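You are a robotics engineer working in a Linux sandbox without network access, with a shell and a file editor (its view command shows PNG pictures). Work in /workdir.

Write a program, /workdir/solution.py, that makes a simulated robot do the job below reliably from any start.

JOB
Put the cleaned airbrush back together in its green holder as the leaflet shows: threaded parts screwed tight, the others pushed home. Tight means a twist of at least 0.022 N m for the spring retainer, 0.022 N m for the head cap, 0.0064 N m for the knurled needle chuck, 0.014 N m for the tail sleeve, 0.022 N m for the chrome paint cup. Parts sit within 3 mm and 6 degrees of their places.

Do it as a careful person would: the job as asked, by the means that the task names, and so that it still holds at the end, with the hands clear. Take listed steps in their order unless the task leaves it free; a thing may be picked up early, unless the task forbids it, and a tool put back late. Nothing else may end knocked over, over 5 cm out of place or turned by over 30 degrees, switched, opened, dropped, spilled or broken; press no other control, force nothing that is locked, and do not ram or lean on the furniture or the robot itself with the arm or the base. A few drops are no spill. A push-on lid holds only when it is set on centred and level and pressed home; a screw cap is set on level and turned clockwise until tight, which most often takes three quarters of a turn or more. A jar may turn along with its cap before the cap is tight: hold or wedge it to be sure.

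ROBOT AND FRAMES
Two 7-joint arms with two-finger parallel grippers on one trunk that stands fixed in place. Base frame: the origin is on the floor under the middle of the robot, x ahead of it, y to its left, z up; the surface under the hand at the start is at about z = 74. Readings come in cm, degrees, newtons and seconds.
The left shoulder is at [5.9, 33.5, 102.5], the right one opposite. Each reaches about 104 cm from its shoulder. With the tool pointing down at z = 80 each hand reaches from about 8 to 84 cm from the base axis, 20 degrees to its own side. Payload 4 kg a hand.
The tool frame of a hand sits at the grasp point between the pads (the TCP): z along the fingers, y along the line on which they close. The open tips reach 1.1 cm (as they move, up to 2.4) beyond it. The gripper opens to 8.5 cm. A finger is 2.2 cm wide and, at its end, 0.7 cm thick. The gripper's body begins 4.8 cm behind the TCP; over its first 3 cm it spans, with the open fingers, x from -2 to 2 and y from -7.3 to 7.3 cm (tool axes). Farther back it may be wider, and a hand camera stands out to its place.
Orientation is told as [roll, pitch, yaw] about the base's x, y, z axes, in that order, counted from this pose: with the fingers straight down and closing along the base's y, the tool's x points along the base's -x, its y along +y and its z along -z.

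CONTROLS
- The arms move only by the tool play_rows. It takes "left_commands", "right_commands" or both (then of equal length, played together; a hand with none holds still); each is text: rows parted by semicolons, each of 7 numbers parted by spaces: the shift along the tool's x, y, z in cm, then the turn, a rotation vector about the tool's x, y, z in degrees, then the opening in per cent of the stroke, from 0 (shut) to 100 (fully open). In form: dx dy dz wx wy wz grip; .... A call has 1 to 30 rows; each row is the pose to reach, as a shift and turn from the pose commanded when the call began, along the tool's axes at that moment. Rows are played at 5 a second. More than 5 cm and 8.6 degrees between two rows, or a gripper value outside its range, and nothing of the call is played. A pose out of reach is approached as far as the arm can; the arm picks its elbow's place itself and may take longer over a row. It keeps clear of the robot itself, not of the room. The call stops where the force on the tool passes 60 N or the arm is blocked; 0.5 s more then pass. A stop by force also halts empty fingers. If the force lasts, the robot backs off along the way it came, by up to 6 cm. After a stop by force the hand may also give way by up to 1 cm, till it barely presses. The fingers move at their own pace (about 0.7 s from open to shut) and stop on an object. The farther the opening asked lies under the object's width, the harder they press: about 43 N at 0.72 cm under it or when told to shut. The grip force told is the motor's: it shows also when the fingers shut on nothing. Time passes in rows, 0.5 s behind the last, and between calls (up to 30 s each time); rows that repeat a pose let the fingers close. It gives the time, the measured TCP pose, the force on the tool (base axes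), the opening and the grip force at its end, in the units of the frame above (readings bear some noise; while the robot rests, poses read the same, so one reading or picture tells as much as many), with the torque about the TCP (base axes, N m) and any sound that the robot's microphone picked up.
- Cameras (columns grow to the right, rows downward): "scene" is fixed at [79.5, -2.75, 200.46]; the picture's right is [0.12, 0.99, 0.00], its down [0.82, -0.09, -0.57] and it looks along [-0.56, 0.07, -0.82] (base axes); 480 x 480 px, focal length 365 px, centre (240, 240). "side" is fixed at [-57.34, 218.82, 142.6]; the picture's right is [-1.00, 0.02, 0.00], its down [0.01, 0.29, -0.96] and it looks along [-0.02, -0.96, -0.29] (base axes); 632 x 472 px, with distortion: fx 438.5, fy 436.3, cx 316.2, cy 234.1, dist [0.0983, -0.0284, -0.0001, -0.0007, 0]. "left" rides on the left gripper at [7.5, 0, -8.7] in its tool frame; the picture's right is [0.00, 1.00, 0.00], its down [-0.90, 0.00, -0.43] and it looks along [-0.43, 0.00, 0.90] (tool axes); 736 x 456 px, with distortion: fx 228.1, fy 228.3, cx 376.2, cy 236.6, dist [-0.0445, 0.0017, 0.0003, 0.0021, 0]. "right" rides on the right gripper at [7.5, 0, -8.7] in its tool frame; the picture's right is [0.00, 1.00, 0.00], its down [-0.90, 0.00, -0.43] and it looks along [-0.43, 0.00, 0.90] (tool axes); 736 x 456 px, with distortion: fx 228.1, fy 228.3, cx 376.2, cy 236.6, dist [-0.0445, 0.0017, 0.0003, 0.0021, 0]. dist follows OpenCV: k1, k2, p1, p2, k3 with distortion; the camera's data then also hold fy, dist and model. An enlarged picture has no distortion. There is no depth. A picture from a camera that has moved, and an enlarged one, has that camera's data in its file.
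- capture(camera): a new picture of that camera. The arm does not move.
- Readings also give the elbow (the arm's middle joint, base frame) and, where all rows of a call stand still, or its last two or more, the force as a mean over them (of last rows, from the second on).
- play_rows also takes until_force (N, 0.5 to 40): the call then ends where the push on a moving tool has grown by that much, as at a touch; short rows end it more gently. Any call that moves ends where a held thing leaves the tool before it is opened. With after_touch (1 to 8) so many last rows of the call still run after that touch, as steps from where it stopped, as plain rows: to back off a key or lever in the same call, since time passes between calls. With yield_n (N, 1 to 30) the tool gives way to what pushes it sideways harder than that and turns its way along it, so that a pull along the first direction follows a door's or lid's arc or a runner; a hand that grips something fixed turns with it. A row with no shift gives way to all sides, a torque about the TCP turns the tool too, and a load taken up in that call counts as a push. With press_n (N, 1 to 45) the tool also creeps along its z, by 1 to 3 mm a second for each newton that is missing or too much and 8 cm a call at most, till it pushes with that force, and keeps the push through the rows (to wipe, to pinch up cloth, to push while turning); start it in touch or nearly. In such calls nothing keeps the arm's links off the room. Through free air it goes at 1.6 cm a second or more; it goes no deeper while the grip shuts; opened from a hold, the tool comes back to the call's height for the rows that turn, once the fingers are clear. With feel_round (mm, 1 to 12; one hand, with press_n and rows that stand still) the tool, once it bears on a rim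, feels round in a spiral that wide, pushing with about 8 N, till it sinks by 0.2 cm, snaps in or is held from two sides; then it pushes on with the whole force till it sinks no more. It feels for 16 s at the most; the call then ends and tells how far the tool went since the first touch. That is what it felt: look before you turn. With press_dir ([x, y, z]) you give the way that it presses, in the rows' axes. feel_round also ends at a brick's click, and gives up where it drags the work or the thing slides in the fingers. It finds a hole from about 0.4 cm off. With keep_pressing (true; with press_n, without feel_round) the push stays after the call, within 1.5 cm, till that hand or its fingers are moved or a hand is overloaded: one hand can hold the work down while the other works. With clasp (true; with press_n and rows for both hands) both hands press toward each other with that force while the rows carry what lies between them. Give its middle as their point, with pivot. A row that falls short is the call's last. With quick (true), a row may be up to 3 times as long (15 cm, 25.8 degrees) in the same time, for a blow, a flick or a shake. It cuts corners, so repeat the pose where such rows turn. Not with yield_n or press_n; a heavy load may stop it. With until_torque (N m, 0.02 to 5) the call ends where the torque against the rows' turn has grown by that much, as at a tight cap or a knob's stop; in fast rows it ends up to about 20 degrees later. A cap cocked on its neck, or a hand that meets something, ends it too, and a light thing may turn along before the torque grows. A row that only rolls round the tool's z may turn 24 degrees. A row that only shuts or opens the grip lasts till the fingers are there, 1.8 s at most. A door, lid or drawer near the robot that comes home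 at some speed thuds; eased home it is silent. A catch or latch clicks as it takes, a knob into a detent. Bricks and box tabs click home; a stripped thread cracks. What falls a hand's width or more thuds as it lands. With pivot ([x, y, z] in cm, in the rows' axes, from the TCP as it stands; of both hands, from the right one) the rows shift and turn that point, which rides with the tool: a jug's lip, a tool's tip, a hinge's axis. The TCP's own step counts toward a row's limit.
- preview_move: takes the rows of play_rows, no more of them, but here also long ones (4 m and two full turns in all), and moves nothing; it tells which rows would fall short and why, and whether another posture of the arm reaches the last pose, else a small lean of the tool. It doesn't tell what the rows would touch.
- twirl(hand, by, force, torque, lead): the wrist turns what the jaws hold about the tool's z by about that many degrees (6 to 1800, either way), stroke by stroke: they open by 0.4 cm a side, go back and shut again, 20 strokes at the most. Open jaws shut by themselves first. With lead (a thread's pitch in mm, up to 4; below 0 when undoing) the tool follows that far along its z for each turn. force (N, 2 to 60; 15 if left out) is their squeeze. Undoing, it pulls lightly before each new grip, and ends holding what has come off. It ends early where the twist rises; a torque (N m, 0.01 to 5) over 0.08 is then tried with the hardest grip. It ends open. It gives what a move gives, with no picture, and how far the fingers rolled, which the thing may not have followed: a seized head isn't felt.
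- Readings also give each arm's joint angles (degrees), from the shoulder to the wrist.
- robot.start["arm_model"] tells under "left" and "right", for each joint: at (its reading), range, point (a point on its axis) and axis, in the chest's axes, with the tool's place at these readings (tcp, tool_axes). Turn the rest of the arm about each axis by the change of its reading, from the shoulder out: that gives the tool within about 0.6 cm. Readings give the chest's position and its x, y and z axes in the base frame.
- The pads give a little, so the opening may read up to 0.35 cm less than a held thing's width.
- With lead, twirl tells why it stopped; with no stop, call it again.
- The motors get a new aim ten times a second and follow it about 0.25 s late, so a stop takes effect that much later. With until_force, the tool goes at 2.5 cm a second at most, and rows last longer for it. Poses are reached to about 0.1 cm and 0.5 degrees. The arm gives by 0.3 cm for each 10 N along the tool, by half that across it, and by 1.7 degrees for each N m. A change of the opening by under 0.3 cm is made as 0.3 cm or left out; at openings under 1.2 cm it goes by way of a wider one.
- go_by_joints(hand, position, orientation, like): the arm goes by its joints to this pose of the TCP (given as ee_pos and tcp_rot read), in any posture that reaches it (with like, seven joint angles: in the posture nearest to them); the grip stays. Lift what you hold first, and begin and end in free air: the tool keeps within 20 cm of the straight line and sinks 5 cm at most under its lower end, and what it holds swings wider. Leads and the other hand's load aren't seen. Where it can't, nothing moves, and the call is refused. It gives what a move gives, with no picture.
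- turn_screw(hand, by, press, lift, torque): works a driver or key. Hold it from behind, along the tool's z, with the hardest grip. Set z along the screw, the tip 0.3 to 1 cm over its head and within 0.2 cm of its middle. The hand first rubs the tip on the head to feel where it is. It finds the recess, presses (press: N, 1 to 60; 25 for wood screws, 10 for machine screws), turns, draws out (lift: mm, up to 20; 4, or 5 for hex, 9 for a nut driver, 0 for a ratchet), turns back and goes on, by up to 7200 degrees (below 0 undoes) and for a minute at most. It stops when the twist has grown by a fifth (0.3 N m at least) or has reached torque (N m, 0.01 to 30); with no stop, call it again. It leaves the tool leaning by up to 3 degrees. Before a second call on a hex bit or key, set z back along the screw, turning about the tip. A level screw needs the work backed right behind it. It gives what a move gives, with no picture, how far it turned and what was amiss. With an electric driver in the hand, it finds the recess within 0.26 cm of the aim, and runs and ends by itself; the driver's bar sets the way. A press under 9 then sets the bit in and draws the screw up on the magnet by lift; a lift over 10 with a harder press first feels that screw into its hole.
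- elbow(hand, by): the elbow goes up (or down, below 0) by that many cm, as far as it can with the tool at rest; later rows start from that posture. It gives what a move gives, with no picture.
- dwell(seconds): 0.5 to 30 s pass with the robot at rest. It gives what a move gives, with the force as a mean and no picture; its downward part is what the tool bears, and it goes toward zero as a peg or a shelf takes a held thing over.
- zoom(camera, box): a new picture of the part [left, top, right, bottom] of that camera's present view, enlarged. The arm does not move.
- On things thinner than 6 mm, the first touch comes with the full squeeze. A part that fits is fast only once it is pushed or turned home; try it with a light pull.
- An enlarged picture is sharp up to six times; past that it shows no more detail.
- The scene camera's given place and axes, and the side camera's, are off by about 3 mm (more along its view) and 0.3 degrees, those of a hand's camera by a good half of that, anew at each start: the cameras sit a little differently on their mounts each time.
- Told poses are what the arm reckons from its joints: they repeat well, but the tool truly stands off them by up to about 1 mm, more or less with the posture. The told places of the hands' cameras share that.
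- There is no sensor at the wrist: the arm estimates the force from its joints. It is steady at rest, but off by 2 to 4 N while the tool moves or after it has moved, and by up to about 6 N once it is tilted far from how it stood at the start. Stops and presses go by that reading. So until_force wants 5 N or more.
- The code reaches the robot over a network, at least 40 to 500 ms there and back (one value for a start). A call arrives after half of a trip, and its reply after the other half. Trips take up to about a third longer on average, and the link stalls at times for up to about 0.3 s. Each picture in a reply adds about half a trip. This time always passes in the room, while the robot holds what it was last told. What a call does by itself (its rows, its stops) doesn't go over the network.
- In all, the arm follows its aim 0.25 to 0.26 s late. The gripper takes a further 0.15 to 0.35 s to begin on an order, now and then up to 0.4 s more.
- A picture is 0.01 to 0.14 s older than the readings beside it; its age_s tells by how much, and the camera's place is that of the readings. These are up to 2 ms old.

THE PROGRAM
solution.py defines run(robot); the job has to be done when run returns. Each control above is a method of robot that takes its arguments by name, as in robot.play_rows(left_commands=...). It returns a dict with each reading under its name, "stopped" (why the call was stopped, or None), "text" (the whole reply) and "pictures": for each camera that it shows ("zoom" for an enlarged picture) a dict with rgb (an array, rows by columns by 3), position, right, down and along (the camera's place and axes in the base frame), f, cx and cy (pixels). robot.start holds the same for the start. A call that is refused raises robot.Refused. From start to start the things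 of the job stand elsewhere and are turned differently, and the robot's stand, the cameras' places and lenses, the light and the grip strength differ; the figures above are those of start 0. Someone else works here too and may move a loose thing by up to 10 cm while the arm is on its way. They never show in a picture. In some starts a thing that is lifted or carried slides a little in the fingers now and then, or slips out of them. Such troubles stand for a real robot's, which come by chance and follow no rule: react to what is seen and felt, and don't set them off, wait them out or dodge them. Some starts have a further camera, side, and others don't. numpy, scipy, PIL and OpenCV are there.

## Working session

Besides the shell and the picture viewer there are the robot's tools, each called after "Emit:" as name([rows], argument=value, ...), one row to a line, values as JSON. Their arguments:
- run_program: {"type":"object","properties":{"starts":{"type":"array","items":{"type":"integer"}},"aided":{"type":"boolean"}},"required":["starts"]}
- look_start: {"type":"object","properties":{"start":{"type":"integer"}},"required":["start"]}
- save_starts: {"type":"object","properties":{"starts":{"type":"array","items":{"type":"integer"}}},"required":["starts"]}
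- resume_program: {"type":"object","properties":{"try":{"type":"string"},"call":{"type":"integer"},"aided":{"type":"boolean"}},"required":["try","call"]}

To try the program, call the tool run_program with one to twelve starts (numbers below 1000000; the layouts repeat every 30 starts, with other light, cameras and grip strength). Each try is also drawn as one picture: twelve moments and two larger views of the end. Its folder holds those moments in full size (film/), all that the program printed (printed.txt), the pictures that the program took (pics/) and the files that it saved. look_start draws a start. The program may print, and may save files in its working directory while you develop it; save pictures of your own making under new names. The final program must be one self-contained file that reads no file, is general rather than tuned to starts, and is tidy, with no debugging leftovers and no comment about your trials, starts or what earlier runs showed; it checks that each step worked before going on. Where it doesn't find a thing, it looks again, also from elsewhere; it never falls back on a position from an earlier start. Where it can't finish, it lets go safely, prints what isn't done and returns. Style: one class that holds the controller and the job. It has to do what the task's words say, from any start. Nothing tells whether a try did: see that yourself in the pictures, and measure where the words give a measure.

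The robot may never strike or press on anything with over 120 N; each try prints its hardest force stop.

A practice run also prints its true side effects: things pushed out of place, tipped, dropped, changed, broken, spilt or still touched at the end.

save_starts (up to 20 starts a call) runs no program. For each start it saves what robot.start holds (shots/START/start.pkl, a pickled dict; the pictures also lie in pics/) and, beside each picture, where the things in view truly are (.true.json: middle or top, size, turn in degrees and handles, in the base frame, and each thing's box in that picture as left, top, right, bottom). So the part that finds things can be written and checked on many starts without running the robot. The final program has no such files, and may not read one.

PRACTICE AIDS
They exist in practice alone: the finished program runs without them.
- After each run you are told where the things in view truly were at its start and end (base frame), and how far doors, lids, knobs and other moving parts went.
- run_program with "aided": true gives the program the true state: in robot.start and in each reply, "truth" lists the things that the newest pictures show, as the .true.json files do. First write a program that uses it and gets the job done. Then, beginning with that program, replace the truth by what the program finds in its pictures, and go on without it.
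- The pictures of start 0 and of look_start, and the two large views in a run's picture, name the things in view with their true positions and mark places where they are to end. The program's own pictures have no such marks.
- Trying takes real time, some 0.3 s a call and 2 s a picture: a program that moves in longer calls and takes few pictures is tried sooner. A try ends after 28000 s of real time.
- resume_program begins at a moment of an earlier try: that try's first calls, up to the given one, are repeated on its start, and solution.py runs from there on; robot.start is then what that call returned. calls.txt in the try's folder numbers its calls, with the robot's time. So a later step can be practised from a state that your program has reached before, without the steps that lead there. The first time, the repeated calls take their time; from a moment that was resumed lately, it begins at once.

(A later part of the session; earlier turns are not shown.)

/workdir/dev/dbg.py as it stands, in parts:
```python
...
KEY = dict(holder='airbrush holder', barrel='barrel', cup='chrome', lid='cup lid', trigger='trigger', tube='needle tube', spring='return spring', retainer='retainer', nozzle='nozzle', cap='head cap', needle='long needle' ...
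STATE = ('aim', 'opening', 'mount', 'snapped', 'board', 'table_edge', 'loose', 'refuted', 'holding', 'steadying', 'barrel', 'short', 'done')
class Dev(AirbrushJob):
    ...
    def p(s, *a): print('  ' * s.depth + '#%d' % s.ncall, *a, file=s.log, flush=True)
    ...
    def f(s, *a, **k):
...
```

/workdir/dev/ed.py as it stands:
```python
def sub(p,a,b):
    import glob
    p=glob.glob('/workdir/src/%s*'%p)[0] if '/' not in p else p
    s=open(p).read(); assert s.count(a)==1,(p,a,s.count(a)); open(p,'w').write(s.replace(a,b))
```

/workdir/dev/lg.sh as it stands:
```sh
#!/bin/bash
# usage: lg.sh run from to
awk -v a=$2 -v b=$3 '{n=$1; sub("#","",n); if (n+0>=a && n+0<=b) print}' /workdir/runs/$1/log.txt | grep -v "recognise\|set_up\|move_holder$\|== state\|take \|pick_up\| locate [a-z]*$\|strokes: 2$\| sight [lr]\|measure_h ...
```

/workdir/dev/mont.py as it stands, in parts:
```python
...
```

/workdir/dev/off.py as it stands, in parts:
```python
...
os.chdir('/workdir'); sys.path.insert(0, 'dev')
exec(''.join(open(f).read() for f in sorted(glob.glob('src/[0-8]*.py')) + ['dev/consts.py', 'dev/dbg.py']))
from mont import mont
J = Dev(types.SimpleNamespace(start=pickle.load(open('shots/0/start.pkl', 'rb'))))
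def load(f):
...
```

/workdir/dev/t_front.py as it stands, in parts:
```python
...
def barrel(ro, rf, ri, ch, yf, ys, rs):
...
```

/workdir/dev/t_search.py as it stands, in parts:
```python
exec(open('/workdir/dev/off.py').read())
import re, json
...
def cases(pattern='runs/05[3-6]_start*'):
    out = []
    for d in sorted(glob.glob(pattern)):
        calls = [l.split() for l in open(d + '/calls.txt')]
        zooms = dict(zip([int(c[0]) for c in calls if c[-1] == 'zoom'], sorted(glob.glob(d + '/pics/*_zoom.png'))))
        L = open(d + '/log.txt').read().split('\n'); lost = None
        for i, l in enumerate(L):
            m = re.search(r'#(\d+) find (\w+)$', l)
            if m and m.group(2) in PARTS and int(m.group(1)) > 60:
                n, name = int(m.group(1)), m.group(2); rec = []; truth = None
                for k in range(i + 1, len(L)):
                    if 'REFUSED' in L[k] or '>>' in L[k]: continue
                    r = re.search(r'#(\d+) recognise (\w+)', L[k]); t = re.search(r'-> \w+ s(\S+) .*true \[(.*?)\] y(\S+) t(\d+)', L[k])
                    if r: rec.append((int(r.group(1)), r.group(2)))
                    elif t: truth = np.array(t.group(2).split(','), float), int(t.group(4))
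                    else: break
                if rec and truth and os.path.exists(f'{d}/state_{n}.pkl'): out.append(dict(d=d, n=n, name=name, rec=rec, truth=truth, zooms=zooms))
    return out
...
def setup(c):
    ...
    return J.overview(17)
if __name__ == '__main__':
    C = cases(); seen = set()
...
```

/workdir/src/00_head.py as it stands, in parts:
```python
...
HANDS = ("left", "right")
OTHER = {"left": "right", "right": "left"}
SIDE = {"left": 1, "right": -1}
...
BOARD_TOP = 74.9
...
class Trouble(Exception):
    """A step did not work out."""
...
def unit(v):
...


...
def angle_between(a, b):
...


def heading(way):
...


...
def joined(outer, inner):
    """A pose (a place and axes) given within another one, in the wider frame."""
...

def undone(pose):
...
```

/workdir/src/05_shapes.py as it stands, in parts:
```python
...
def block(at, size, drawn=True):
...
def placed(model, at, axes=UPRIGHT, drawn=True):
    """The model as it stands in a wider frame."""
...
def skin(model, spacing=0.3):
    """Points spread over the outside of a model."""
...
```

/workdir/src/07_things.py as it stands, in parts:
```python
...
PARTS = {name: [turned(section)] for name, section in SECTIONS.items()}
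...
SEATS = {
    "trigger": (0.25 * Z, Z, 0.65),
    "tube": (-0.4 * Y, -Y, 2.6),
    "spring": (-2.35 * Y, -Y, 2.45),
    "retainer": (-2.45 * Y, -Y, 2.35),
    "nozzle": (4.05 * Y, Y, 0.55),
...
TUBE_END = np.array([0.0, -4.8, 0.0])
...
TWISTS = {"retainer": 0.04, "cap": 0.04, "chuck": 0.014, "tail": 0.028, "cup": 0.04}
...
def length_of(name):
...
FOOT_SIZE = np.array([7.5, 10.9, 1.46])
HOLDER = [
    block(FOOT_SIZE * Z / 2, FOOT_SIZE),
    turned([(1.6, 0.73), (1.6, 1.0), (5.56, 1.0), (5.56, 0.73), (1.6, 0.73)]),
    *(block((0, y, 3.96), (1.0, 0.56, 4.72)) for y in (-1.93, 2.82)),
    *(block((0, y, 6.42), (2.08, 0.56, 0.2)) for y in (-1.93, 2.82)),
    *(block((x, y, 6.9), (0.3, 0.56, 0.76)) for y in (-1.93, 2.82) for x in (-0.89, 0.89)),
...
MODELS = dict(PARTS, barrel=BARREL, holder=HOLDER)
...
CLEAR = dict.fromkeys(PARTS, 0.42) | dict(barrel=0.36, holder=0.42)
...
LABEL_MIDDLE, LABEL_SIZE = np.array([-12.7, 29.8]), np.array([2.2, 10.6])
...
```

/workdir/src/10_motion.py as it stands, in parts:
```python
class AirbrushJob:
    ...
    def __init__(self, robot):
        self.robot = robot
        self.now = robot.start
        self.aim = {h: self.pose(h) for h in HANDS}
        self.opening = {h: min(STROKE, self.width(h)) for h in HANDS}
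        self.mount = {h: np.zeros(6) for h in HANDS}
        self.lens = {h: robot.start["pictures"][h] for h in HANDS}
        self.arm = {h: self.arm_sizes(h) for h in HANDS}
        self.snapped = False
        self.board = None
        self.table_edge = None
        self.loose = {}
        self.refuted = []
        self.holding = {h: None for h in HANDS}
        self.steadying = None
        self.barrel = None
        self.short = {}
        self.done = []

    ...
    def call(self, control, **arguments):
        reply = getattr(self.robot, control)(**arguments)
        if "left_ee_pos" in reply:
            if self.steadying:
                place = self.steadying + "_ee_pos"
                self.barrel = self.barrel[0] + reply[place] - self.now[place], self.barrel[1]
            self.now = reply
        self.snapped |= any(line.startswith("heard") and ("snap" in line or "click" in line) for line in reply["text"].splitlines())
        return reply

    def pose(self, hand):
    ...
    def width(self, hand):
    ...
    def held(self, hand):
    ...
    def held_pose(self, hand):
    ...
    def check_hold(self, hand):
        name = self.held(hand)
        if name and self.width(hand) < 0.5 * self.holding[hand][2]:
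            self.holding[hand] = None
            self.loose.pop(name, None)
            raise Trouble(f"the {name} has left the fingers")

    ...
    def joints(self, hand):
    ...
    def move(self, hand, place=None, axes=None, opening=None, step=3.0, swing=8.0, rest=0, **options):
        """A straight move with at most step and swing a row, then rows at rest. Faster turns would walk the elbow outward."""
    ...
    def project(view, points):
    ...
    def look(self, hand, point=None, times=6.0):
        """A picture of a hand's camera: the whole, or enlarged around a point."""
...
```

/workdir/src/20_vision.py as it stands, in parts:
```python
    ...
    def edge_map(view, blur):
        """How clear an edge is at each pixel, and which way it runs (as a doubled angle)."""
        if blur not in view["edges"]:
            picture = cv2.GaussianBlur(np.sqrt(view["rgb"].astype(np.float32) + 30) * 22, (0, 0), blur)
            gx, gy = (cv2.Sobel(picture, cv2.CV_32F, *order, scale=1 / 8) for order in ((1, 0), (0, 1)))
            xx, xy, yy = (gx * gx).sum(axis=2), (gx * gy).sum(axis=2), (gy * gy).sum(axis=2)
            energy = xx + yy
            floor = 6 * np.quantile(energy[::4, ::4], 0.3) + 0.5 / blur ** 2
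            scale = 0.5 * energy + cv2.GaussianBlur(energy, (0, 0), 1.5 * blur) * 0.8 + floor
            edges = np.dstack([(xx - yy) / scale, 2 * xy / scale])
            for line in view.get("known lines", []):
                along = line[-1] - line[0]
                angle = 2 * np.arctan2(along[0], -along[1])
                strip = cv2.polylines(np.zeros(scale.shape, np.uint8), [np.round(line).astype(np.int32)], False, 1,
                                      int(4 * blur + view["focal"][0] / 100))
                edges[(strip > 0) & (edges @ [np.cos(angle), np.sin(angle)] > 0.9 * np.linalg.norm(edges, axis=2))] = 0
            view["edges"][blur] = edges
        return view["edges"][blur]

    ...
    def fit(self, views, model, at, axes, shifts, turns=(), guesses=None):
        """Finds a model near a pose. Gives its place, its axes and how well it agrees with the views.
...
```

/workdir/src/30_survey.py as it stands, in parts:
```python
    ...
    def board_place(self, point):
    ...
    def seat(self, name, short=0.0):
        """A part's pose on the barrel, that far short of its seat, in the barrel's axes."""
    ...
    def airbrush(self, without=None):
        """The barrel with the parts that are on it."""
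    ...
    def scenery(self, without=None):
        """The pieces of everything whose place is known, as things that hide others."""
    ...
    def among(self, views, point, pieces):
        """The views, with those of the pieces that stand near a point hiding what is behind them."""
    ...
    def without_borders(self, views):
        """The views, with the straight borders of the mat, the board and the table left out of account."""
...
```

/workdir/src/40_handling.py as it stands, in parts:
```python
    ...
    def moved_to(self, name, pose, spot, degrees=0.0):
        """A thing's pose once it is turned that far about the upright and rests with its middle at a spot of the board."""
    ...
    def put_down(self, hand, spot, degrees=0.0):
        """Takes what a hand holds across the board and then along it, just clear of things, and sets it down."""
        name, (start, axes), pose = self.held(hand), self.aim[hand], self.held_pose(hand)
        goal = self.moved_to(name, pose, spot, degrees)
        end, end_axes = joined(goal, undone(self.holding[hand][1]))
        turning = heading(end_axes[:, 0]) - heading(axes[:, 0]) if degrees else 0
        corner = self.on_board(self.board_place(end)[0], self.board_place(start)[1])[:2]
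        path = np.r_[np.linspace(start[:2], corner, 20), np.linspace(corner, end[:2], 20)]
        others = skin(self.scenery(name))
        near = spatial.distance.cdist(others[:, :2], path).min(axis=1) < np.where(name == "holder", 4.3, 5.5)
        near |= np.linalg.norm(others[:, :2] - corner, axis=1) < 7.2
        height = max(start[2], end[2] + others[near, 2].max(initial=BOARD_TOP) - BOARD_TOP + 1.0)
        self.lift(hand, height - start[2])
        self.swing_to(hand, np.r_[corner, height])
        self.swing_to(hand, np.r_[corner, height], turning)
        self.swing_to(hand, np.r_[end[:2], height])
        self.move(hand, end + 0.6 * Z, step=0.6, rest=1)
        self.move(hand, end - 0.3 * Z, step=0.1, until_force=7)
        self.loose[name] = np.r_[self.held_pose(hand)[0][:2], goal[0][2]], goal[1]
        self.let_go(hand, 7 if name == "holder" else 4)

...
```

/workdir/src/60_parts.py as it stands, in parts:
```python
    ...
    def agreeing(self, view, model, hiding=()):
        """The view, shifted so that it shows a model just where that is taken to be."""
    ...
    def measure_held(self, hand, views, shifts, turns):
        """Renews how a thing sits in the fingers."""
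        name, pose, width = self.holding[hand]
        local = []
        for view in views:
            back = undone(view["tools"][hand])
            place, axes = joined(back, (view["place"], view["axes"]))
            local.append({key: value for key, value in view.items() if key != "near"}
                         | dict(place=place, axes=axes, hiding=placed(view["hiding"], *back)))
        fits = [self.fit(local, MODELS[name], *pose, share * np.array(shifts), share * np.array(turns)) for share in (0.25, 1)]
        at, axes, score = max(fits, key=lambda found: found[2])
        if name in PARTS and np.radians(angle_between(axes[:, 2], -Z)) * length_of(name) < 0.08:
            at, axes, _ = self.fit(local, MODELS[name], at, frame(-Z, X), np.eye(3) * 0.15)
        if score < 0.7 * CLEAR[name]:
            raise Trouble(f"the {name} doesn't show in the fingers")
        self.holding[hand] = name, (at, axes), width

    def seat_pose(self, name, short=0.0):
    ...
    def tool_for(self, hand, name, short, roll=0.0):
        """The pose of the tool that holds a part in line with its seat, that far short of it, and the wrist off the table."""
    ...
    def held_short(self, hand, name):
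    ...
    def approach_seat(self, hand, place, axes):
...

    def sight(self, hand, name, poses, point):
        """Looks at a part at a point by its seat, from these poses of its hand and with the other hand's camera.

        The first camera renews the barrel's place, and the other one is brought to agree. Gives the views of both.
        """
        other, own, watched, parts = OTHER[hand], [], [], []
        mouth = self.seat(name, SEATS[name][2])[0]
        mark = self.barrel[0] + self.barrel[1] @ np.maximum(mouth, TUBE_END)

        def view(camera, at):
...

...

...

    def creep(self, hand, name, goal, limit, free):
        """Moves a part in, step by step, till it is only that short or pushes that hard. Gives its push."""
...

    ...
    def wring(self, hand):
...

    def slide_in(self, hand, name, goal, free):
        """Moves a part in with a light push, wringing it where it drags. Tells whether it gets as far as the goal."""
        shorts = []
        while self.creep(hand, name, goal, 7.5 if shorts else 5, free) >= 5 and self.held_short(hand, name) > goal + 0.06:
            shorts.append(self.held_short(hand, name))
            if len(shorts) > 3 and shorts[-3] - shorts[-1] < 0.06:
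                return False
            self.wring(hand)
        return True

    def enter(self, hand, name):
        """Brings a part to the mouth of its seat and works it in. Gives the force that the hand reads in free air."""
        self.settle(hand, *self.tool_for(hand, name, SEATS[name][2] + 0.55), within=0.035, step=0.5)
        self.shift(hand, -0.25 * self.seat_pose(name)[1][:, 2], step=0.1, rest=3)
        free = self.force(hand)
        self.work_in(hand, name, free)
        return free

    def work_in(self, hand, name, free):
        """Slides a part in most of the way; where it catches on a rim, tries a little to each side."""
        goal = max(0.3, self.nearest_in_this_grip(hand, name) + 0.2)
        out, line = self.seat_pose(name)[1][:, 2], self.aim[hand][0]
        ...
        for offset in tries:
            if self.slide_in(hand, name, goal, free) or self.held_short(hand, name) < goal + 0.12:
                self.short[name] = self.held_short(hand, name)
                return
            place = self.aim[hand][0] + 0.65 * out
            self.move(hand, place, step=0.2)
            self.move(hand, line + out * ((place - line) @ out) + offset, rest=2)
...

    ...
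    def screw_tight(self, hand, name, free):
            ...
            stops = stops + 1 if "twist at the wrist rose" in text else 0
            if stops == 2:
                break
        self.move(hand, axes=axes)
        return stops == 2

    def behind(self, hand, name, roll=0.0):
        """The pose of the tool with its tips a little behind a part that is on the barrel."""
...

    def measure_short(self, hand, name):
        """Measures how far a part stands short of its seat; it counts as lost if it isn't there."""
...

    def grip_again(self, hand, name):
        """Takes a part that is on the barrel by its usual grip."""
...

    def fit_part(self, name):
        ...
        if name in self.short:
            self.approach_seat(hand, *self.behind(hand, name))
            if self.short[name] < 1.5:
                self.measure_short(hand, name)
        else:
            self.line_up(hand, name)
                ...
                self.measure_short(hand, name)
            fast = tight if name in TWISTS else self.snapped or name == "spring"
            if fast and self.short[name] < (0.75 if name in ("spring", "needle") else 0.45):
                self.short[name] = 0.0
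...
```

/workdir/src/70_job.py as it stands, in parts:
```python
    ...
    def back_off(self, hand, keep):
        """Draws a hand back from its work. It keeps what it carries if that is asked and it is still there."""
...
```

View /workdir/v/a.png

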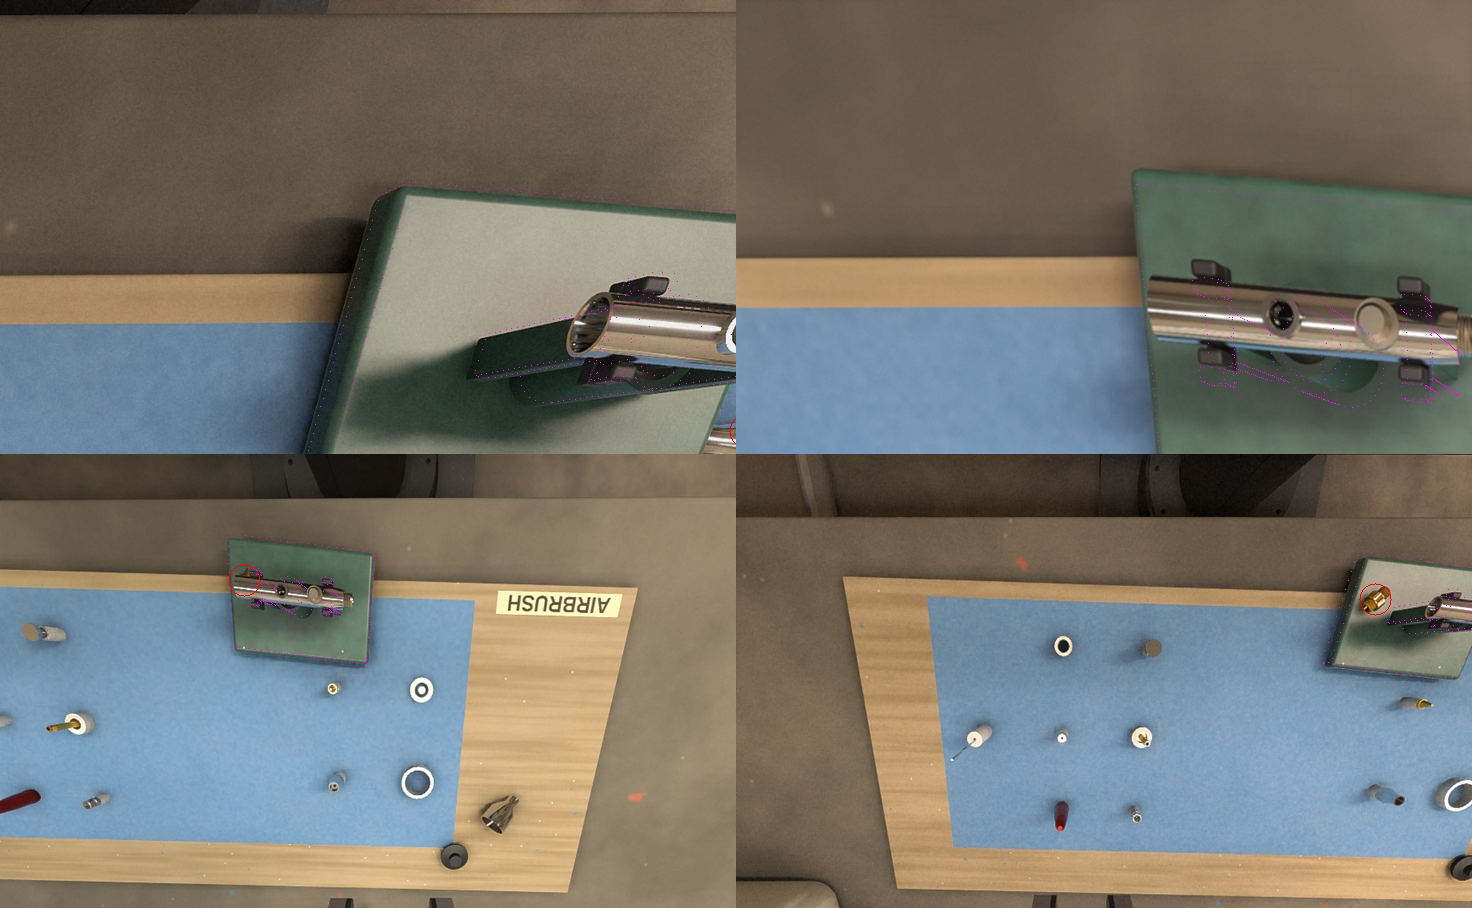

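```bash
cd /workdir; cat > /tmp/ed2.py <<'EOF'
exec(open('dev/ed.py').read())
sub('10_', '''        self.barrel = None
''', '''        self.barrel = None
        self.watch_error = np.zeros(3)
''')
sub('60_', '''        fits = [self.fit(local, MODELS[name], *pose, share * np.array(shifts), share * np.array(turns)) for share in (0.25, 1)]
        at, axes, score = max(fits, key=lambda found: found[2])
''', '''        fits = []
        for share in (0.25, 1, 2.5):
            if share <= 1 or score < CLEAR[name] + 0.1:
                fits.append(self.fit(local, MODELS[name], *pose, min(share, 1.4) * np.array(shifts), share * np.array(turns)))
            at, axes, score = max(fits, key=lambda found: found[2])
''')
old = open('src/60_parts.py').read()
a = old.index('    def sight(self'); b = old.index('    def creep(self')
new = '''    def view_of_seat(self, hand, point):
        """An enlarged picture of a point on the airbrush, which the holder may hide in part."""
        picture = self.look(hand, point, 4.5 if hand == self.steadying else 6)
        return self.among([picture], point, placed(HOLDER, *self.loose["holder"]))[0]

    def sight(self, hand, name, poses, point):
        """Looks at a part at a point by its seat, from these poses of its hand and with the other hand's camera.

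        The first camera renews the barrel's place, and the other one is brought to agree. Gives the views of both.
        """
        other, own, watched, parts = OTHER[hand], [], [], []
        mouth = self.seat(name, SEATS[name][2])[0]
        mark = self.barrel[0] + self.barrel[1] @ np.maximum(mouth, TUBE_END)
        for pose in poses:
            self.move(hand, *pose, rest=2)
            parts.append(placed(PARTS[name], *self.held_pose(hand), False) if self.held(hand) else [])
            own.append(self.view_of_seat(hand, (point + mark) / 2))
            watched.append(self.view_of_seat(other, point))
        at, axes, score = self.fit([dict(seen, near=(mark, 3.6), hiding=seen["hiding"] + part) for seen, part in zip(own, parts)],
                                   self.airbrush(), *self.barrel, np.eye(3) * 0.5)
        if score < 0.25:
            raise Trouble(f"the seat of the {name} doesn't show")
        self.barrel, rest = (at, axes), placed(self.airbrush(without=name), at, axes)
        part = parts[-1] or placed(PARTS[name], *self.seat_pose(name, self.short[name]), False)
        seen = dict(self.view_of_seat(other, mark - 0.8 * self.seat_pose(name)[1][:, 2]), near=(mark, 3.6))
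        self.watch_error = self.agreeing(seen, rest, part)["place"] - seen["place"]
        return self.among(own, mark, rest), self.among([dict(seen, place=seen["place"] + self.watch_error) for seen in watched], mark, rest)

    @staticmethod
    def sight_rolls(hand, name):
        """How a hand rolls to see a seat from two sides; a level one keeps its knuckles off the stands."""
        return (-38, 38) if SEATS[name][1][2] else (45 * SIDE[hand], -25 * SIDE[hand])

    def line_up(self, hand, name):
        """Holds a part before its seat and measures both. A part that hangs too far askew is laid down."""
        short = SEATS[name][2] + (1.3 if name == "needle" else 2.0)
        self.approach_seat(hand, *self.tool_for(hand, name, short))
        poses = [self.tool_for(hand, name, short, roll) for roll in self.sight_rolls(hand, name)]
        own, watched = self.sight(hand, name, poses, self.seat_pose(name, short + (2.0 if name == "needle" else -0.3))[0])
        self.measure_held(hand, own[:1] + watched, [0.7 * X, 0.15 * Y, 0.8 * Z], [min(14, 60 / length_of(name)) * Y])
        lined = joined(self.tool_for(hand, name, short), self.holding[hand][1])
        if angle_between(lined[1][:, 2], self.seat_pose(name)[1][:, 2]) > (2.5 if name == "needle" else 7):
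            self.back_off(hand, keep=False)
            raise Trouble(f"the {name} hung askew in the fingers")

'''
old = old[:a] + new + old[b:]
a = old.index('    def slide_in(self'); b = old.index('    def enter(self')
new = '''    def slide_in(self, hand, name, goal, free):
        """Moves a part in with a light push. Tells whether it gets as far as the goal.

        Where the part drags, it is wrung; where it bears on the rim, it feels round once for the hole.
        """
        shorts = []
        while self.creep(hand, name, goal, 7.5 if shorts else 5, free) >= 5 and self.held_short(hand, name) > goal + 0.15:
            shorts.append(self.held_short(hand, name))
            if shorts[-1] > SEATS[name][2] - 0.25:
                if len(shorts) > 1 or name == "needle":
                    return False
                self.move(hand, rest=3, press_n=8, feel_round=2)
                if self.held_short(hand, name) < min(shorts[-1] - 0.2, goal + 0.3):
                    break
            elif len(shorts) > 3 and shorts[-3] - shorts[-1] < 0.06:
                return False
            else:
                self.wring(hand)
        return True

'''
old = old[:a] + new + old[b:]
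open('src/60_parts.py', 'w').write(old)
sub('60_', '''            if self.slide_in(hand, name, goal, free) or self.held_short(hand, name) < goal + 0.12:
                self.short[name] = self.held_short(hand, name)
                return
            place = self.aim[hand][0] + 0.65 * out
''', '''            if self.slide_in(hand, name, goal, free):
                self.short[name] = self.held_short(hand, name)
                return
            inside_by = SEATS[name][2] - self.held_short(hand, name)
            place = self.aim[hand][0] + (0.65 + inside_by * (0 < inside_by < 1)) * out
''')
sub('60_', '''            if stops == 2:
                break
''', '''            if stops == 2 or "hold nothing" in text:
                break
''')
old = open('src/60_parts.py').read()
a = old.index('    def measure_short(self'); b = old.index('    def grip_again(self')
new = '''    def plainest_point(self, name):
        """The point of a part on the barrel that is best looked at."""
        return self.seat_pose(name, self.short[name] + max(length_of(name) - 1.5, min(length_of(name), 1.0)))[0]

    def measure_short(self, hand, name):
        """Measures in the other hand's camera how far a part stands short of its seat; it counts as lost if it isn't there."""
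        self.short[name] = max(self.short[name], 0.2)
        point, (at, axes) = self.plainest_point(name), self.seat_pose(name, self.short[name] + 0.2)
        view = self.view_of_seat(OTHER[hand], point)
        views = self.among([dict(view, place=view["place"] + self.watch_error, near=(point, 3.0))], at,
                           placed(self.airbrush(without=name), *self.barrel))
        aside = unit(np.cross(axes[:, 2], point - view["place"])) * (0.2 if self.steadying else 0.5)
        found, _, score = self.fit(views, PARTS[name], at, axes, [0.55 * axes[:, 2], aside])
        if score < (0.52 if name == "nozzle" else 0.27):
            self.last_seen[name] = at
            del self.short[name]
            raise Trouble(f"the {name} isn't on the barrel")
        self.short[name] = max(-0.1, (found - self.seat_pose(name)[0]) @ axes[:, 2])

'''
old = old[:a] + new + old[b:]
open('src/60_parts.py', 'w').write(old)
sub('60_', '''            self.approach_seat(hand, *self.behind(hand, name))
            if self.short[name] < 1.5:
''', '''            self.approach_seat(hand, *self.behind(hand, name))
            self.sight(hand, name, [self.behind(hand, name, roll) for roll in self.sight_rolls(hand, name)], self.plainest_point(name))
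            if self.short[name] < 1.5:
''')
sub('60_', '''            fast = tight if name in TWISTS else self.snapped or name == "spring"
''', '''            fast = tight if name in TWISTS else self.snapped or name == "spring" or (hardest >= 30 and self.short[name] < 0.15)
''')
EOF
python3 /tmp/ed2.py; dev/lg.sh 056_start2 60 160 | cut -c1-170 | head -70; grep -A22 Traceback runs/056_start2/log.txt | tail -14
```

```text
#65 fit5 locate s0.56 by [0.15 0.13 0.31] [0.  0.  0.5] 1.0s
#65 -> [37.97 -3.63 75.86] t90.0 h90.8 true [37.3, -4.0, 75.5] y0 t89
#69 fit6 locate s0.58 by [-0.12  0.    0.07] [0. 0. 0.] 0.1s
#69 -> [37.85 -3.63 75.93] t90.0 h90.8 true [37.3, -4.0, 75.5] y0 t89
#73 -> r [38.9, -3.62, 77.05] F [0.5 0.1 0.1] w 7.59 50 [0.0, 30.3, 0.8] [ 45.  57.  25.  80. 147. -78.  -8.]
#76 >> heard: thud | stopped (right hand): the held thing left the tool; the commanded pose is now the measured one
#76 TROUBLE stopped (right hand): the held thing left the tool; the commanded pose is now the measured one ['seat_barrel', 'reach', 'travel', 'hop']
#76  l [46.23, 20.4, 105.9] F [-0.5  0.2  1.1] w 2.93 0 [-0.2, 0.0, 0.1] [ 63.  25.  70.  87. 156. -84.   8.]
#76  r [43.06, -1.17, 91.9] F [-0.7  0.6  1.8] w 4.6 2 [-0.2, -11.1, 52.3] [ 59.  26.  28. 102. 159. -46.  31.]
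#76 recover
#77 find barrel
#83 -> barrel s0.57 [43.92  1.64 75.55] t90.0 h147.9 true [44.1, 0.9, 75.5] y57 t89
#83 seat_barrel
#84 grasp left holder
#92 fit7 locate s0.67 by [-0.08  0.01  0.07] [-0. -0.  0.] 3.2s
#92 -> [53.47 -3.56 78.61] t0.0 h180.0 true [53.5, -3.5, 78.5] y0 t0
#96 fit8 locate s0.51 by [0.19 0.03 0.  ] [0. 0. 0.] 0.4s
#96 -> [53.65 -3.53 78.61] t0.0 h180.0 true [53.5, -3.5, 78.5] y0 t0
#98 -> l [53.38, -3.57, 81.19] F [-0.4  0.4 -0.2] w 1.85 51 [0.0, 0.0, 0.0] [ 58.  57.  42.  71. 142. -66. -13.]
#98 put_down left 179.9527570809699
#106 >> left hand out of reach, approached as far as the arm can: row 7 (row 7: joint 7 at its end (1 is at the shoulder); short by 0.9 cm and 1.0 degrees)
#106 TROUBLE the left hand can't reach its aim ['let_go', 'shift', 'move', 'play']
#106  l [53.47, -3.35, 85.8] F [ 0.9  1.8 -0.9] w 2.93 0 [0.2, 0.4, 178.7] [  68.   78.  100.   70.   97. -103. -176.]
#106  r [47.01, -43.65, 105.87] F [ 0.2 -1.8 -0.4] w 0.0 41 [-0.1, 0.1, 0.0] [ 31.  25.  69.  87. 156. -84.  39.]
#106 recover
#107 >> left hand out of reach, approached as far as the arm can: row 6 (row 6: joint 7 at its end (1 is at the shoulder); short by 0.6 cm and 1.0 degrees)
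#109 seat_barrel
#109 TROUBLE no hand can move the barrel ['seat_barrel', 'take_barrel', 'carry', 'give_up_place']
#109  l [53.23, -3.4, 88.18] F [ 0.  -0.4  0.1] w 2.93 0 [0.2, 0.5, 178.1] [  68.   77.  102.   68.   97. -106. -176.]
#109  r [47.01, -43.65, 105.87] F [ 0.1 -1.8 -0.4] w 1.47 0 [-0.1, 0.1, 0.1] [ 31.  25.  69.  87. 156. -84.  39.]
#109 recover
#110 >> left hand out of reach, approached as far as the arm can: row 8 (row 8: joint 6, 7 at its end (1 is at the shoulder); short by 0.5 cm and 1.0 degrees)
#110 find barrel
#117 -> barrel s0.45 [45.2   0.86 75.55] t90.0 h329.2 true [44.1, 1.0, 75.5] y58 t89
#119 -> barrel s0.43 [44.14  1.41 75.55] t90.0 h149.4 true [44.1, 1.0, 75.5] y58 t89
#121 -> barrel s0.32 [58.12  6.18 75.55] t90.0 h269.7 true [44.1, 1.0, 75.5] y58 t89
#123 -> barrel s0.14 [ 39.37 -17.26  75.55] t90.0 h298.2 true [44.1, 1.0, 75.5] y58 t89
#125 -> barrel s0.12 [ 37.33 -20.2   75.55] t90.0 h282.3 true [44.1, 1.0, 75.5] y58 t89
#125 seat_barrel
#126 grasp left holder
#134 fit9 locate s0.70 by [0.19 0.   0.12] [-0.  -0.  -0.8] 2.9s
#134 -> [53.67 -3.35 78.66] t0.0 h359.2 true [53.6, -3.3, 78.5] y179 t0
#138 fit10 locate s0.57 by [0.07 0.01 0.  ] [0. 0. 0.] 0.5s
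#138 -> [53.74 -3.34 78.66] t0.0 h359.2 true [53.6, -3.3, 78.5] y179 t0
#142 -> l [53.99, -3.34, 81.17] F [0.8 0.9 1.6] w 1.85 51 [0.0, -0.1, -0.7] [ 57.  57.  42.  70. 142. -66. -12.]
#142 put_down left -179.23587638934436
#150 TROUBLE no hand can move the barrel ['seat_barrel', 'take_barrel', 'carry', 'give_up_place']
#150  l [53.25, -3.59, 88.17] F [0.5 1.1 0.5] w 2.93 0 [0.0, 0.3, -179.8] [ 49.  48.  24.  67. 161. -69. 154.]
#150  r [47.0, -43.61, 105.91] F [-0.1 -1.2  3. ] w 1.47 0 [-0.1, 0.1, 0.0] [ 31.  25.  69.  87. 156. -84.  39.]
#150 recover
#152 Traceback (most recent call last):
#152 Traceback (most recent call last):
  File "solution.py", line 1873, in run
    ATTEMPTS = 4; j.attempt(j.get_ready); j.attempt(j.set_up)
                                          ~~~~~~~~~^^^^^^^^^^
  File "solution.py", line 1750, in attempt
    raise Trouble("no attempts are left")
<run_path>.Trouble: no attempts are left

#152 == state end real 431 cpu 40 sim 300 [26.1, 10.8, 132.09] [22.4, -24.31, 140.21]
```

```bash
cd /workdir; cat > /tmp/ed3.py <<'EOF'
exec(open('dev/ed.py').read())
sub('10_', '''        self.refuted = []
''', '''        self.last_seen = {}
        self.refuted = []
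''')
sub('10_', '''            self.now = reply
        self.snapped''', '''            self.now = reply
        self.last_seen.update({name: pose[0] for name, pose in self.loose.items()})
        self.last_seen.update({self.held(hand): self.pose(hand)[0] for hand in HANDS if self.held(hand)})
        self.snapped''')
sub('10_', '''        if name and self.width(hand) < 0.5 * self.holding[hand][2]:
''', '''        if name and (self.width(hand) < 0.5 * self.holding[hand][2] or f"{hand} hand): the held thing left" in self.now["text"]):
''')
sub('60_', '''            self.last_seen[name] = at
''', '')
sub('40_', '''        turning = heading(end_axes[:, 0]) - heading(axes[:, 0]) if degrees else 0
''', '''        turning = min(degrees + np.array([-360, 0, 360]), key=lambda by: abs(SIDE[hand] * self.joints(hand)[6] - by))
''')
sub('40_', '''        name, (start, axes), pose = self.held(hand), self.aim[hand], self.held_pose(hand)
        goal = self.moved_to(name, pose, spot, degrees)
        end, end_axes = joined(goal, undone(self.holding[hand][1]))
''', '''        name, start = self.held(hand), self.aim[hand][0]
        goal = self.moved_to(name, self.held_pose(hand), spot, degrees)
        end = joined(goal, undone(self.holding[hand][1]))[0]
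''')
sub('dev/dbg.py', "'refuted', ", "'refuted', 'last_seen', 'watch_error', ")
EOF
python3 /tmp/ed3.py; grep -h "left the tool" runs/05*/log.txt | sed 's/^ *#[0-9]* //' | cut -c1-110 | sort | uniq -c | sort -rn | head -8
d=runs/056_start7; grep -c zoom $d/calls.txt; ls $d/pics/*zoom.png | wc -l; ls $d/pics | head -12 | tr '\n' ' '; grep -n zoom $d/calls.txt | grep -v 'zoom$' | head -3; sed -n 8,14p $d/calls.txt
```

```text
      5 >> heard: thud | stopped (right hand): the held thing left the tool; the commanded pose is now the measured on
      2 >> heard: thud | stopped (left hand): the held thing left the tool; the commanded pose is now the measured one
      1 TROUBLE stopped in row 13 (right hand): the held thing left the tool; the commanded pose is now the measured o
      1 TROUBLE stopped (right hand): the held thing left the tool; the commanded pose is now the measured one ['seat_
      1 >> stopped in row 5 (right hand): the held thing left the tool; the commanded pose is now the measured one
      1 >> stopped in row 23 (left hand): the held thing left the tool; the commanded pose is now the measured one
      1 >> stopped in row 13 (right hand): the held thing left the tool; the commanded pose is now the measured one
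      1 >> heard: thud | stopped in row 2 (right hand): the held thing left the tool; the commanded pose is now the me
99
99
000_left.json 000_left.png 000_right.json 000_right.png 000_scene.json 000_scene.png 000_side.json 000_side.png 016_left.json 016_left.png 017_right.json 017_right.png 8 54.2 s go_by_joints
9 55.8 s go_by_joints
10 57.5 s go_by_joints
11 57.7 s capture
12 58.1 s capture
13 61.3 s go_by_joints
14 63.7 s play_rows
```

```bash
cd /workdir; sed -i "s|sorted(glob.glob(d + '/pics/\*_zoom.png'))|sorted(glob.glob(d + '/pics/*_zoom.png'), key=lambda f: int(os.path.basename(f).split('_')[0]))|" dev/t_search.py
cat > /tmp/s2.py <<'EOF'
exec(open('/workdir/dev/t_search.py').read().split("if __name__")[0])
out = []; seen = set()
for c in cases():
    key = (c['d'], c['name'], tuple(np.round(c['truth'][0])))
    if key in seen or not 73 < c['truth'][0][2] < 78.2 or '054_start5' in c['d']: continue
    seen.add(key); views = setup(c)
    if c['name'] in ('cup', 'lid') and np.linalg.norm(J.board_place(c['truth'][0])[:2] - [2, 0]) < 3.5 and len(out) % 5: continue
    if views[0]['focal'][0] > 500: print('bad', c['d'], c['n']); continue
    out.append(dict(c, views=[dict(v, edges={}) for v in views], state={k: getattr(J, k) for k in STATE if hasattr(J, k)} | dict(aim=dict(J.aim))))
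pickle.dump(out, open('/tmp/cases.pkl', 'wb')); print(len(out))
EOF
time python3 /tmp/s2.py; ls runs/056_start7/pics | sort -n | tail -2
```

```text
bad runs/056_start0 296
bad runs/056_start7 386
40
506_zoom.json
506_zoom.png
real	0m52.860s
user	1m41.625s
sys	0m0.630s
```

```bash
cd /workdir; cat > /tmp/s3.py <<'EOF'
exec(open('/workdir/dev/off.py').read())
J.pose = lambda h: J.aim[h]; J.p = lambda *a: None; J.width = lambda h: 2.0
C = pickle.load(open('/tmp/cases.pkl', 'rb'))
def covered_by(view, pieces, grow):
    covered = np.zeros(view["rgb"].shape[:2], np.uint8)
    for piece in pieces:
        cv2.fillPoly(covered, [cv2.convexHull(np.round(J.project(view, skin([piece], 0.15))).astype(np.int32))], 1)
    return cv2.dilate(covered, np.ones((grow, grow), np.uint8)) > 0
def busy(view, size):
    known = [p for p in J.scenery() if not np.array_equal(p.get("half"), FOOT_SIZE / 2)]
    label = placed([block(np.r_[LABEL_MIDDLE, 0], np.r_[LABEL_SIZE, 0.01])], *J.board)
    view = J.without_borders([view])[0]
    if 'holder' in J.loose:
        at, axes = J.loose['holder']
        for k in range(3):
            for signs in ((1, 1, 1), (1, 1, -1), (1, -1, 1), (1, -1, -1)):
                end = FOOT_SIZE / 2 * np.roll(signs, k)
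                view['known lines'].append(J.project(view, at + (FOOT_SIZE * Z / 2 + np.array([end * np.roll((-1, 1, 1), k), end])) @ axes.T))
    edges = J.edge_map(view, BLUR) * ~covered_by(view, known + label, 9)[..., None]
    s = 2.5 + 2.2 * size
    mag = np.linalg.norm(edges, axis=2)
    return cv2.GaussianBlur(mag, (0, 0), s) - np.linalg.norm(cv2.GaussianBlur(edges, (0, 0), s), axis=2), mag
def spots(view, size):
    strength, mag = busy(view, size)
    peaks = np.argwhere((strength == ndimage.maximum_filter(strength, int(12 * size) + 7)) & (strength > 0.03))
    rays = np.c_[(peaks[:, ::-1] - view['centre']) / view['focal'], np.ones(len(peaks))] @ view['axes'].T
    pts = view['place'] + rays * ((BOARD_TOP + 0.5 - view['place'][2]) / rays[:, 2])[:, None]
    u, v, _ = J.board_place(pts).T
    ok = (pts[:, 0] > J.table_edge + 0.9) & (u < 14.5) & (np.abs(v) < 42)
    return [(strength[tuple(k)], p) for k, p in zip(peaks[ok], pts[ok])], strength
if __name__ == '__main__':
    BLUR = float(sys.argv[1]); ims = []
    for c in C:
        J.__dict__.update(c['state']); name = c['name']
        size = 1 if name == 'needle' else 2.5 if name in ('cup', 'lid', 'tail', 'tube') else 1.2
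        R = [spots(v, size) for v in c['views']]
        S = sorted((s for r in R for s in r[0]), key=lambda s: -s[0])
        near = [k for k, s in enumerate(S) if np.linalg.norm((s[1] - c['truth'][0])[:2]) < max(1.8, length_of(name) / 2)]
        print(c['d'][5:].replace('_start', ':'), name, J.board_place(c['truth'][0]).round(0).astype(int), 'rank', near[:1], '%.2f' % S[near[0]][0] if near else '', '|', *['%.2f(%d,%d)' % (s[0], *np.round(J.board_place(s[1])[:2])) for s in S[:2]])
        if c['d'][5:] + ':%d' % c['n'] in sys.argv[2:]:
            ims.append(np.hstack([np.uint8(np.clip(v['rgb'][:, :, ::-1] * 0.6 + r[1][..., None] * [0, 0, 900], 0, 255)) for v, r in zip(c['views'], R)]))
    if ims: cv2.imwrite('v/a.png', np.vstack(ims))
EOF
time python3 /tmp/s3.py 1.0 056_start16:279 055_start13:263
```

```text
053:1 tube [2 0 2] rank [1] 0.39 | 0.42(-11,5) 0.39(2,1)
053:7 spring [1 0 1] rank [0] 0.59 | 0.59(1,0) 0.51(-10,2)
054:0 nozzle [-11  16   0] rank [3] 0.48 | 0.50(-6,10) 0.50(-2,-13)
054:0 cup [ 6 27  1] rank [0] 0.56 | 0.56(4,27) 0.56(6,28)
054:10 lid [-18  14   0] rank [8] 0.30 | 0.38(-9,-21) 0.36(-2,-13)
054:10 cap [2 0 1] rank [0] 0.58 | 0.58(2,-1) 0.54(2,0)
054:10 cup [-1 -2  1] rank [0] 0.54 | 0.54(-1,-2) 0.51(2,1)
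054:16 chuck [2 0 1] rank [1] 0.53 | 0.55(4,-5) 0.53(2,0)
054:16 tail [2 0 3] rank [0] 0.47 | 0.47(2,1) 0.47(-11,2)
054:18 nozzle [-10  13   2] rank [35] 0.33 | 0.60(2,7) 0.56(5,21)
054:18 cap [2 9 1] rank [0] 0.60 | 0.60(2,7) 0.57(5,21)
054:18 cup [ 5 20  1] rank [0] 0.54 | 0.54(5,18) 0.52(4,31)
054:18 cup [ 0 31  1] rank []  | 0.58(-1,29) 0.53(4,31)
054:18 lid [ 5 30  1] rank [0] 0.53 | 0.53(4,31) 0.45(2,7)
054:3 lid [-1  3  1] rank [0] 0.50 | 0.50(0,3) 0.48(5,24)
054:3 lid [2 0 1] rank [0] 0.50 | 0.50(3,-1) 0.49(5,24)
054:4 nozzle [-11  13   2] rank [12] 0.36 | 0.53(-10,5) 0.52(-6,10)
054:4 nozzle [-11  13   2] rank [7] 0.44 | 0.56(-11,5) 0.53(-6,10)
054:4 cup [12  7  1] rank []  | 0.56(11,9) 0.50(11,5)
054:4 lid [-14   5   3] rank [6] 0.32 | 0.47(-9,-21) 0.45(-15,3)
055:0 nozzle [-11  13   2] rank [6] 0.44 | 0.54(-11,5) 0.51(6,24)
055:0 cup [ 6 27  1] rank [0] 0.57 | 0.57(4,27) 0.56(6,28)
055:0 tube [0 6 0] rank []  | 0.56(4,27) 0.55(6,28)
055:0 spring [  2 -10   0] rank [4] 0.52 | 0.59(4,27) 0.58(6,28)
055:1 lid [-8  9  1] rank [0] 0.50 | 0.50(-7,9) 0.46(-7,9)
055:1 tube [-11  -1   0] rank []  | 0.44(-11,5) 0.41(-11,1)
055:10 nozzle [-11  20   0] rank [7] 0.39 | 0.52(6,24) 0.49(-6,10)
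055:12 cup [-14 -11   2] rank [0] 0.50 | 0.50(-13,-11) 0.45(-15,-10)
055:13 nozzle [-11  13   2] rank [413] 0.10 | 0.57(-11,5) 0.52(-9,-14)
055:18 nozzle [-12  14   2] rank [25] 0.28 | 0.56(-11,5) 0.52(-10,3)
055:18 retainer [-10  -2   1] rank [0] 0.58 | 0.58(-10,-2) 0.58(-10,12)
055:4 nozzle [-8 18  0] rank [7] 0.44 | 0.56(-10,5) 0.52(-6,10)
055:4 chuck [-6 -9  0] rank [1] 0.61 | 0.61(0,0) 0.61(-5,-8)
055:7 cap [-11  18   1] rank [0] 0.61 | 0.61(-11,19) 0.52(5,25)
056:1 tube [-12   3   1] rank [1] 0.47 | 0.47(-6,-13) 0.47(-12,5)
056:1 chuck [-9 -6  0] rank [1] 0.55 | 0.58(-12,5) 0.55(-9,-7)
056:13 tube [ -2 -12   2] rank [7] 0.36 | 0.49(-9,-20) 0.47(-10,3)
056:13 chuck [-11   3   2] rank [2] 0.59 | 0.64(-15,-7) 0.61(-10,-8)
056:16 retainer [-13   5   2] rank [0] 0.50 | 0.50(-13,5) 0.49(-11,5)
056:16 tail [ -8 -11   1] rank [4] 0.41 | 0.53(-6,-13) 0.51(-6,-13)
real	0m15.360s
user	0m15.150s
sys	0m0.408s
```

View /workdir/v/a.png

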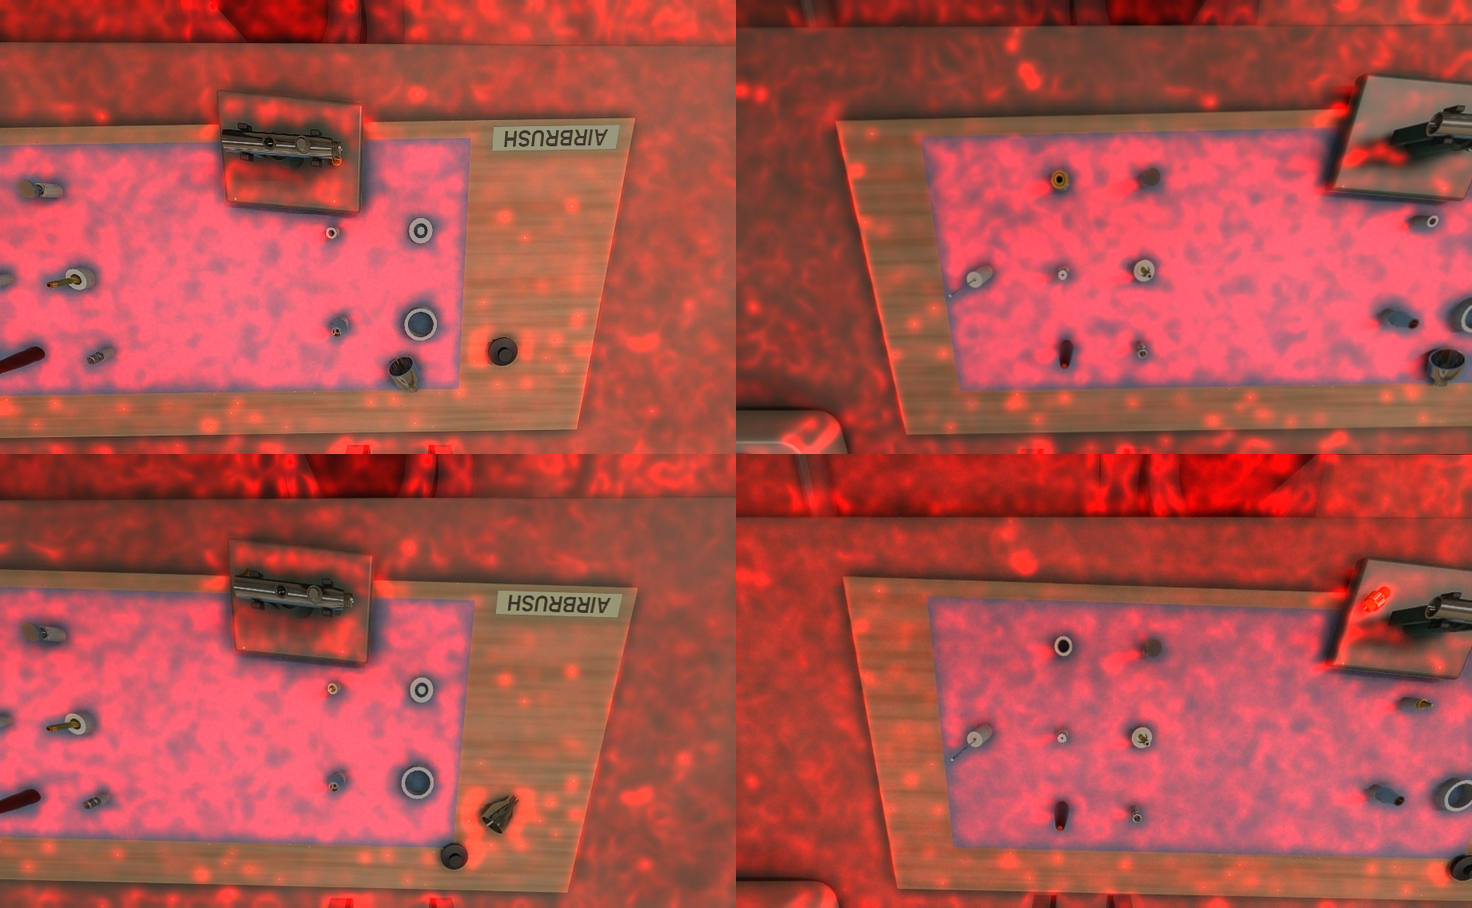

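```bash
cd /workdir; python3 - <<'EOF'
s = open('/tmp/s3.py').read()
s = s.replace('''    edges = J.edge_map(view, BLUR) * ~covered_by(view, known + label, 9)[..., None]
''', '''    picture = cv2.GaussianBlur(np.sqrt(view["rgb"].astype(np.float32) + 30) * 22, (0, 0), BLUR)
    g = np.linalg.norm([cv2.Sobel(picture, cv2.CV_32F, *order, scale=1 / 8) for order in ((1, 0), (0, 1))], axis=(0, 3))
    sharp = np.clip((g - G0) / G1, 0, 1)
    edges = J.edge_map(view, BLUR) * (sharp * ~covered_by(view, known + label, 9))[..., None]
''').replace("BLUR = float(sys.argv[1]); ims = []", "BLUR, G0, G1, MIX = eval(sys.argv[1]); ims = []; ranks = []")
s = s.replace("return cv2.GaussianBlur(mag, (0, 0), s) - np", "return cv2.GaussianBlur(mag, (0, 0), s) - MIX * np")
s = s.replace("        print(c['d'][5:]", "        ranks.append(near[0] if near else -1)\n        if 'v' in sys.argv and ranks[-1]: print(c['d'][5:]").replace("max(1.8, length_of(name) / 2)", "max(2.2, length_of(name) / 2 + 0.8)").replace("> 0.03", "> 0.015")
s += "    print(sys.argv[1], *ranks)\n"
open('/tmp/s3.py', 'w').write(s)
EOF
for p in 1,4,8,1 1,8,8,1 1,8,8,0 1,12,10,0.5; do python3 /tmp/s3.py $p; done; python3 /tmp/s3.py 1,8,8,0.7 v 056_start16:279 055_start0:284
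```

```text
1,4,8,1 1 0 2 0 0 0 0 1 0 20 0 0 1 0 0 0 2 1 0 0 0 0 1 3 0 0 1 0 20 8 0 3 3 0 0 1 8 0 0 0
1,8,8,1 0 0 1 0 0 0 0 0 2 16 1 0 1 0 0 0 1 0 0 0 1 0 1 3 0 0 1 0 9 3 0 2 1 0 0 1 12 0 0 0
1,8,8,0 0 0 0 0 0 1 0 1 0 6 6 2 2 2 0 0 1 1 0 0 3 0 1 1 0 0 0 0 13 3 0 0 3 0 0 0 27 0 0 0
1,12,10,0.5 0 0 0 0 0 0 0 0 0 8 4 0 3 0 0 0 0 0 0 1 0 0 1 1 0 0 0 0 11 1 0 0 0 0 0 0 -1 0 0 1
054:16 tail [2 0 3] rank [2] 0.19 | 0.21(3,-5) 0.20(5,-19)
054:18 nozzle [-10  13   2] rank [14] 0.24 | 0.45(2,7) 0.42(6,30)
054:18 cap [2 9 1] rank [1] 0.43 | 0.44(6,21) 0.43(2,7)
054:18 cup [ 0 31  1] rank [1] 0.30 | 0.37(6,30) 0.30(-1,29)
055:0 nozzle [-11  13   2] rank [1] 0.21 | 0.21(-14,3) 0.21(-11,13)
055:0 tube [0 6 0] rank [1] 0.23 | 0.39(4,27) 0.23(1,3)
055:0 spring [  2 -10   0] rank [1] 0.29 | 0.47(5,27) 0.29(2,-11)
055:10 nozzle [-11  20   0] rank [1] 0.25 | 0.26(-14,3) 0.25(-11,20)
055:13 nozzle [-11  13   2] rank [11] 0.08 | 0.21(-14,3) 0.14(-12,6)
055:18 nozzle [-12  14   2] rank [2] 0.18 | 0.24(-14,3) 0.19(-8,3)
055:4 nozzle [-8 18  0] rank [1] 0.20 | 0.22(-14,3) 0.20(-9,19)
056:1 chuck [-9 -6  0] rank [1] 0.42 | 0.44(-12,5) 0.42(-10,-5)
056:13 tube [ -2 -12   2] rank [19] 0.02 | 0.16(-13,10) 0.16(-15,3)
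1,8,8,0.7 0 0 0 0 0 0 0 0 2 14 1 0 1 0 0 0 0 0 0 0 1 0 1 1 0 0 1 0 11 2 0 1 0 0 0 1 19 0 0 0
```

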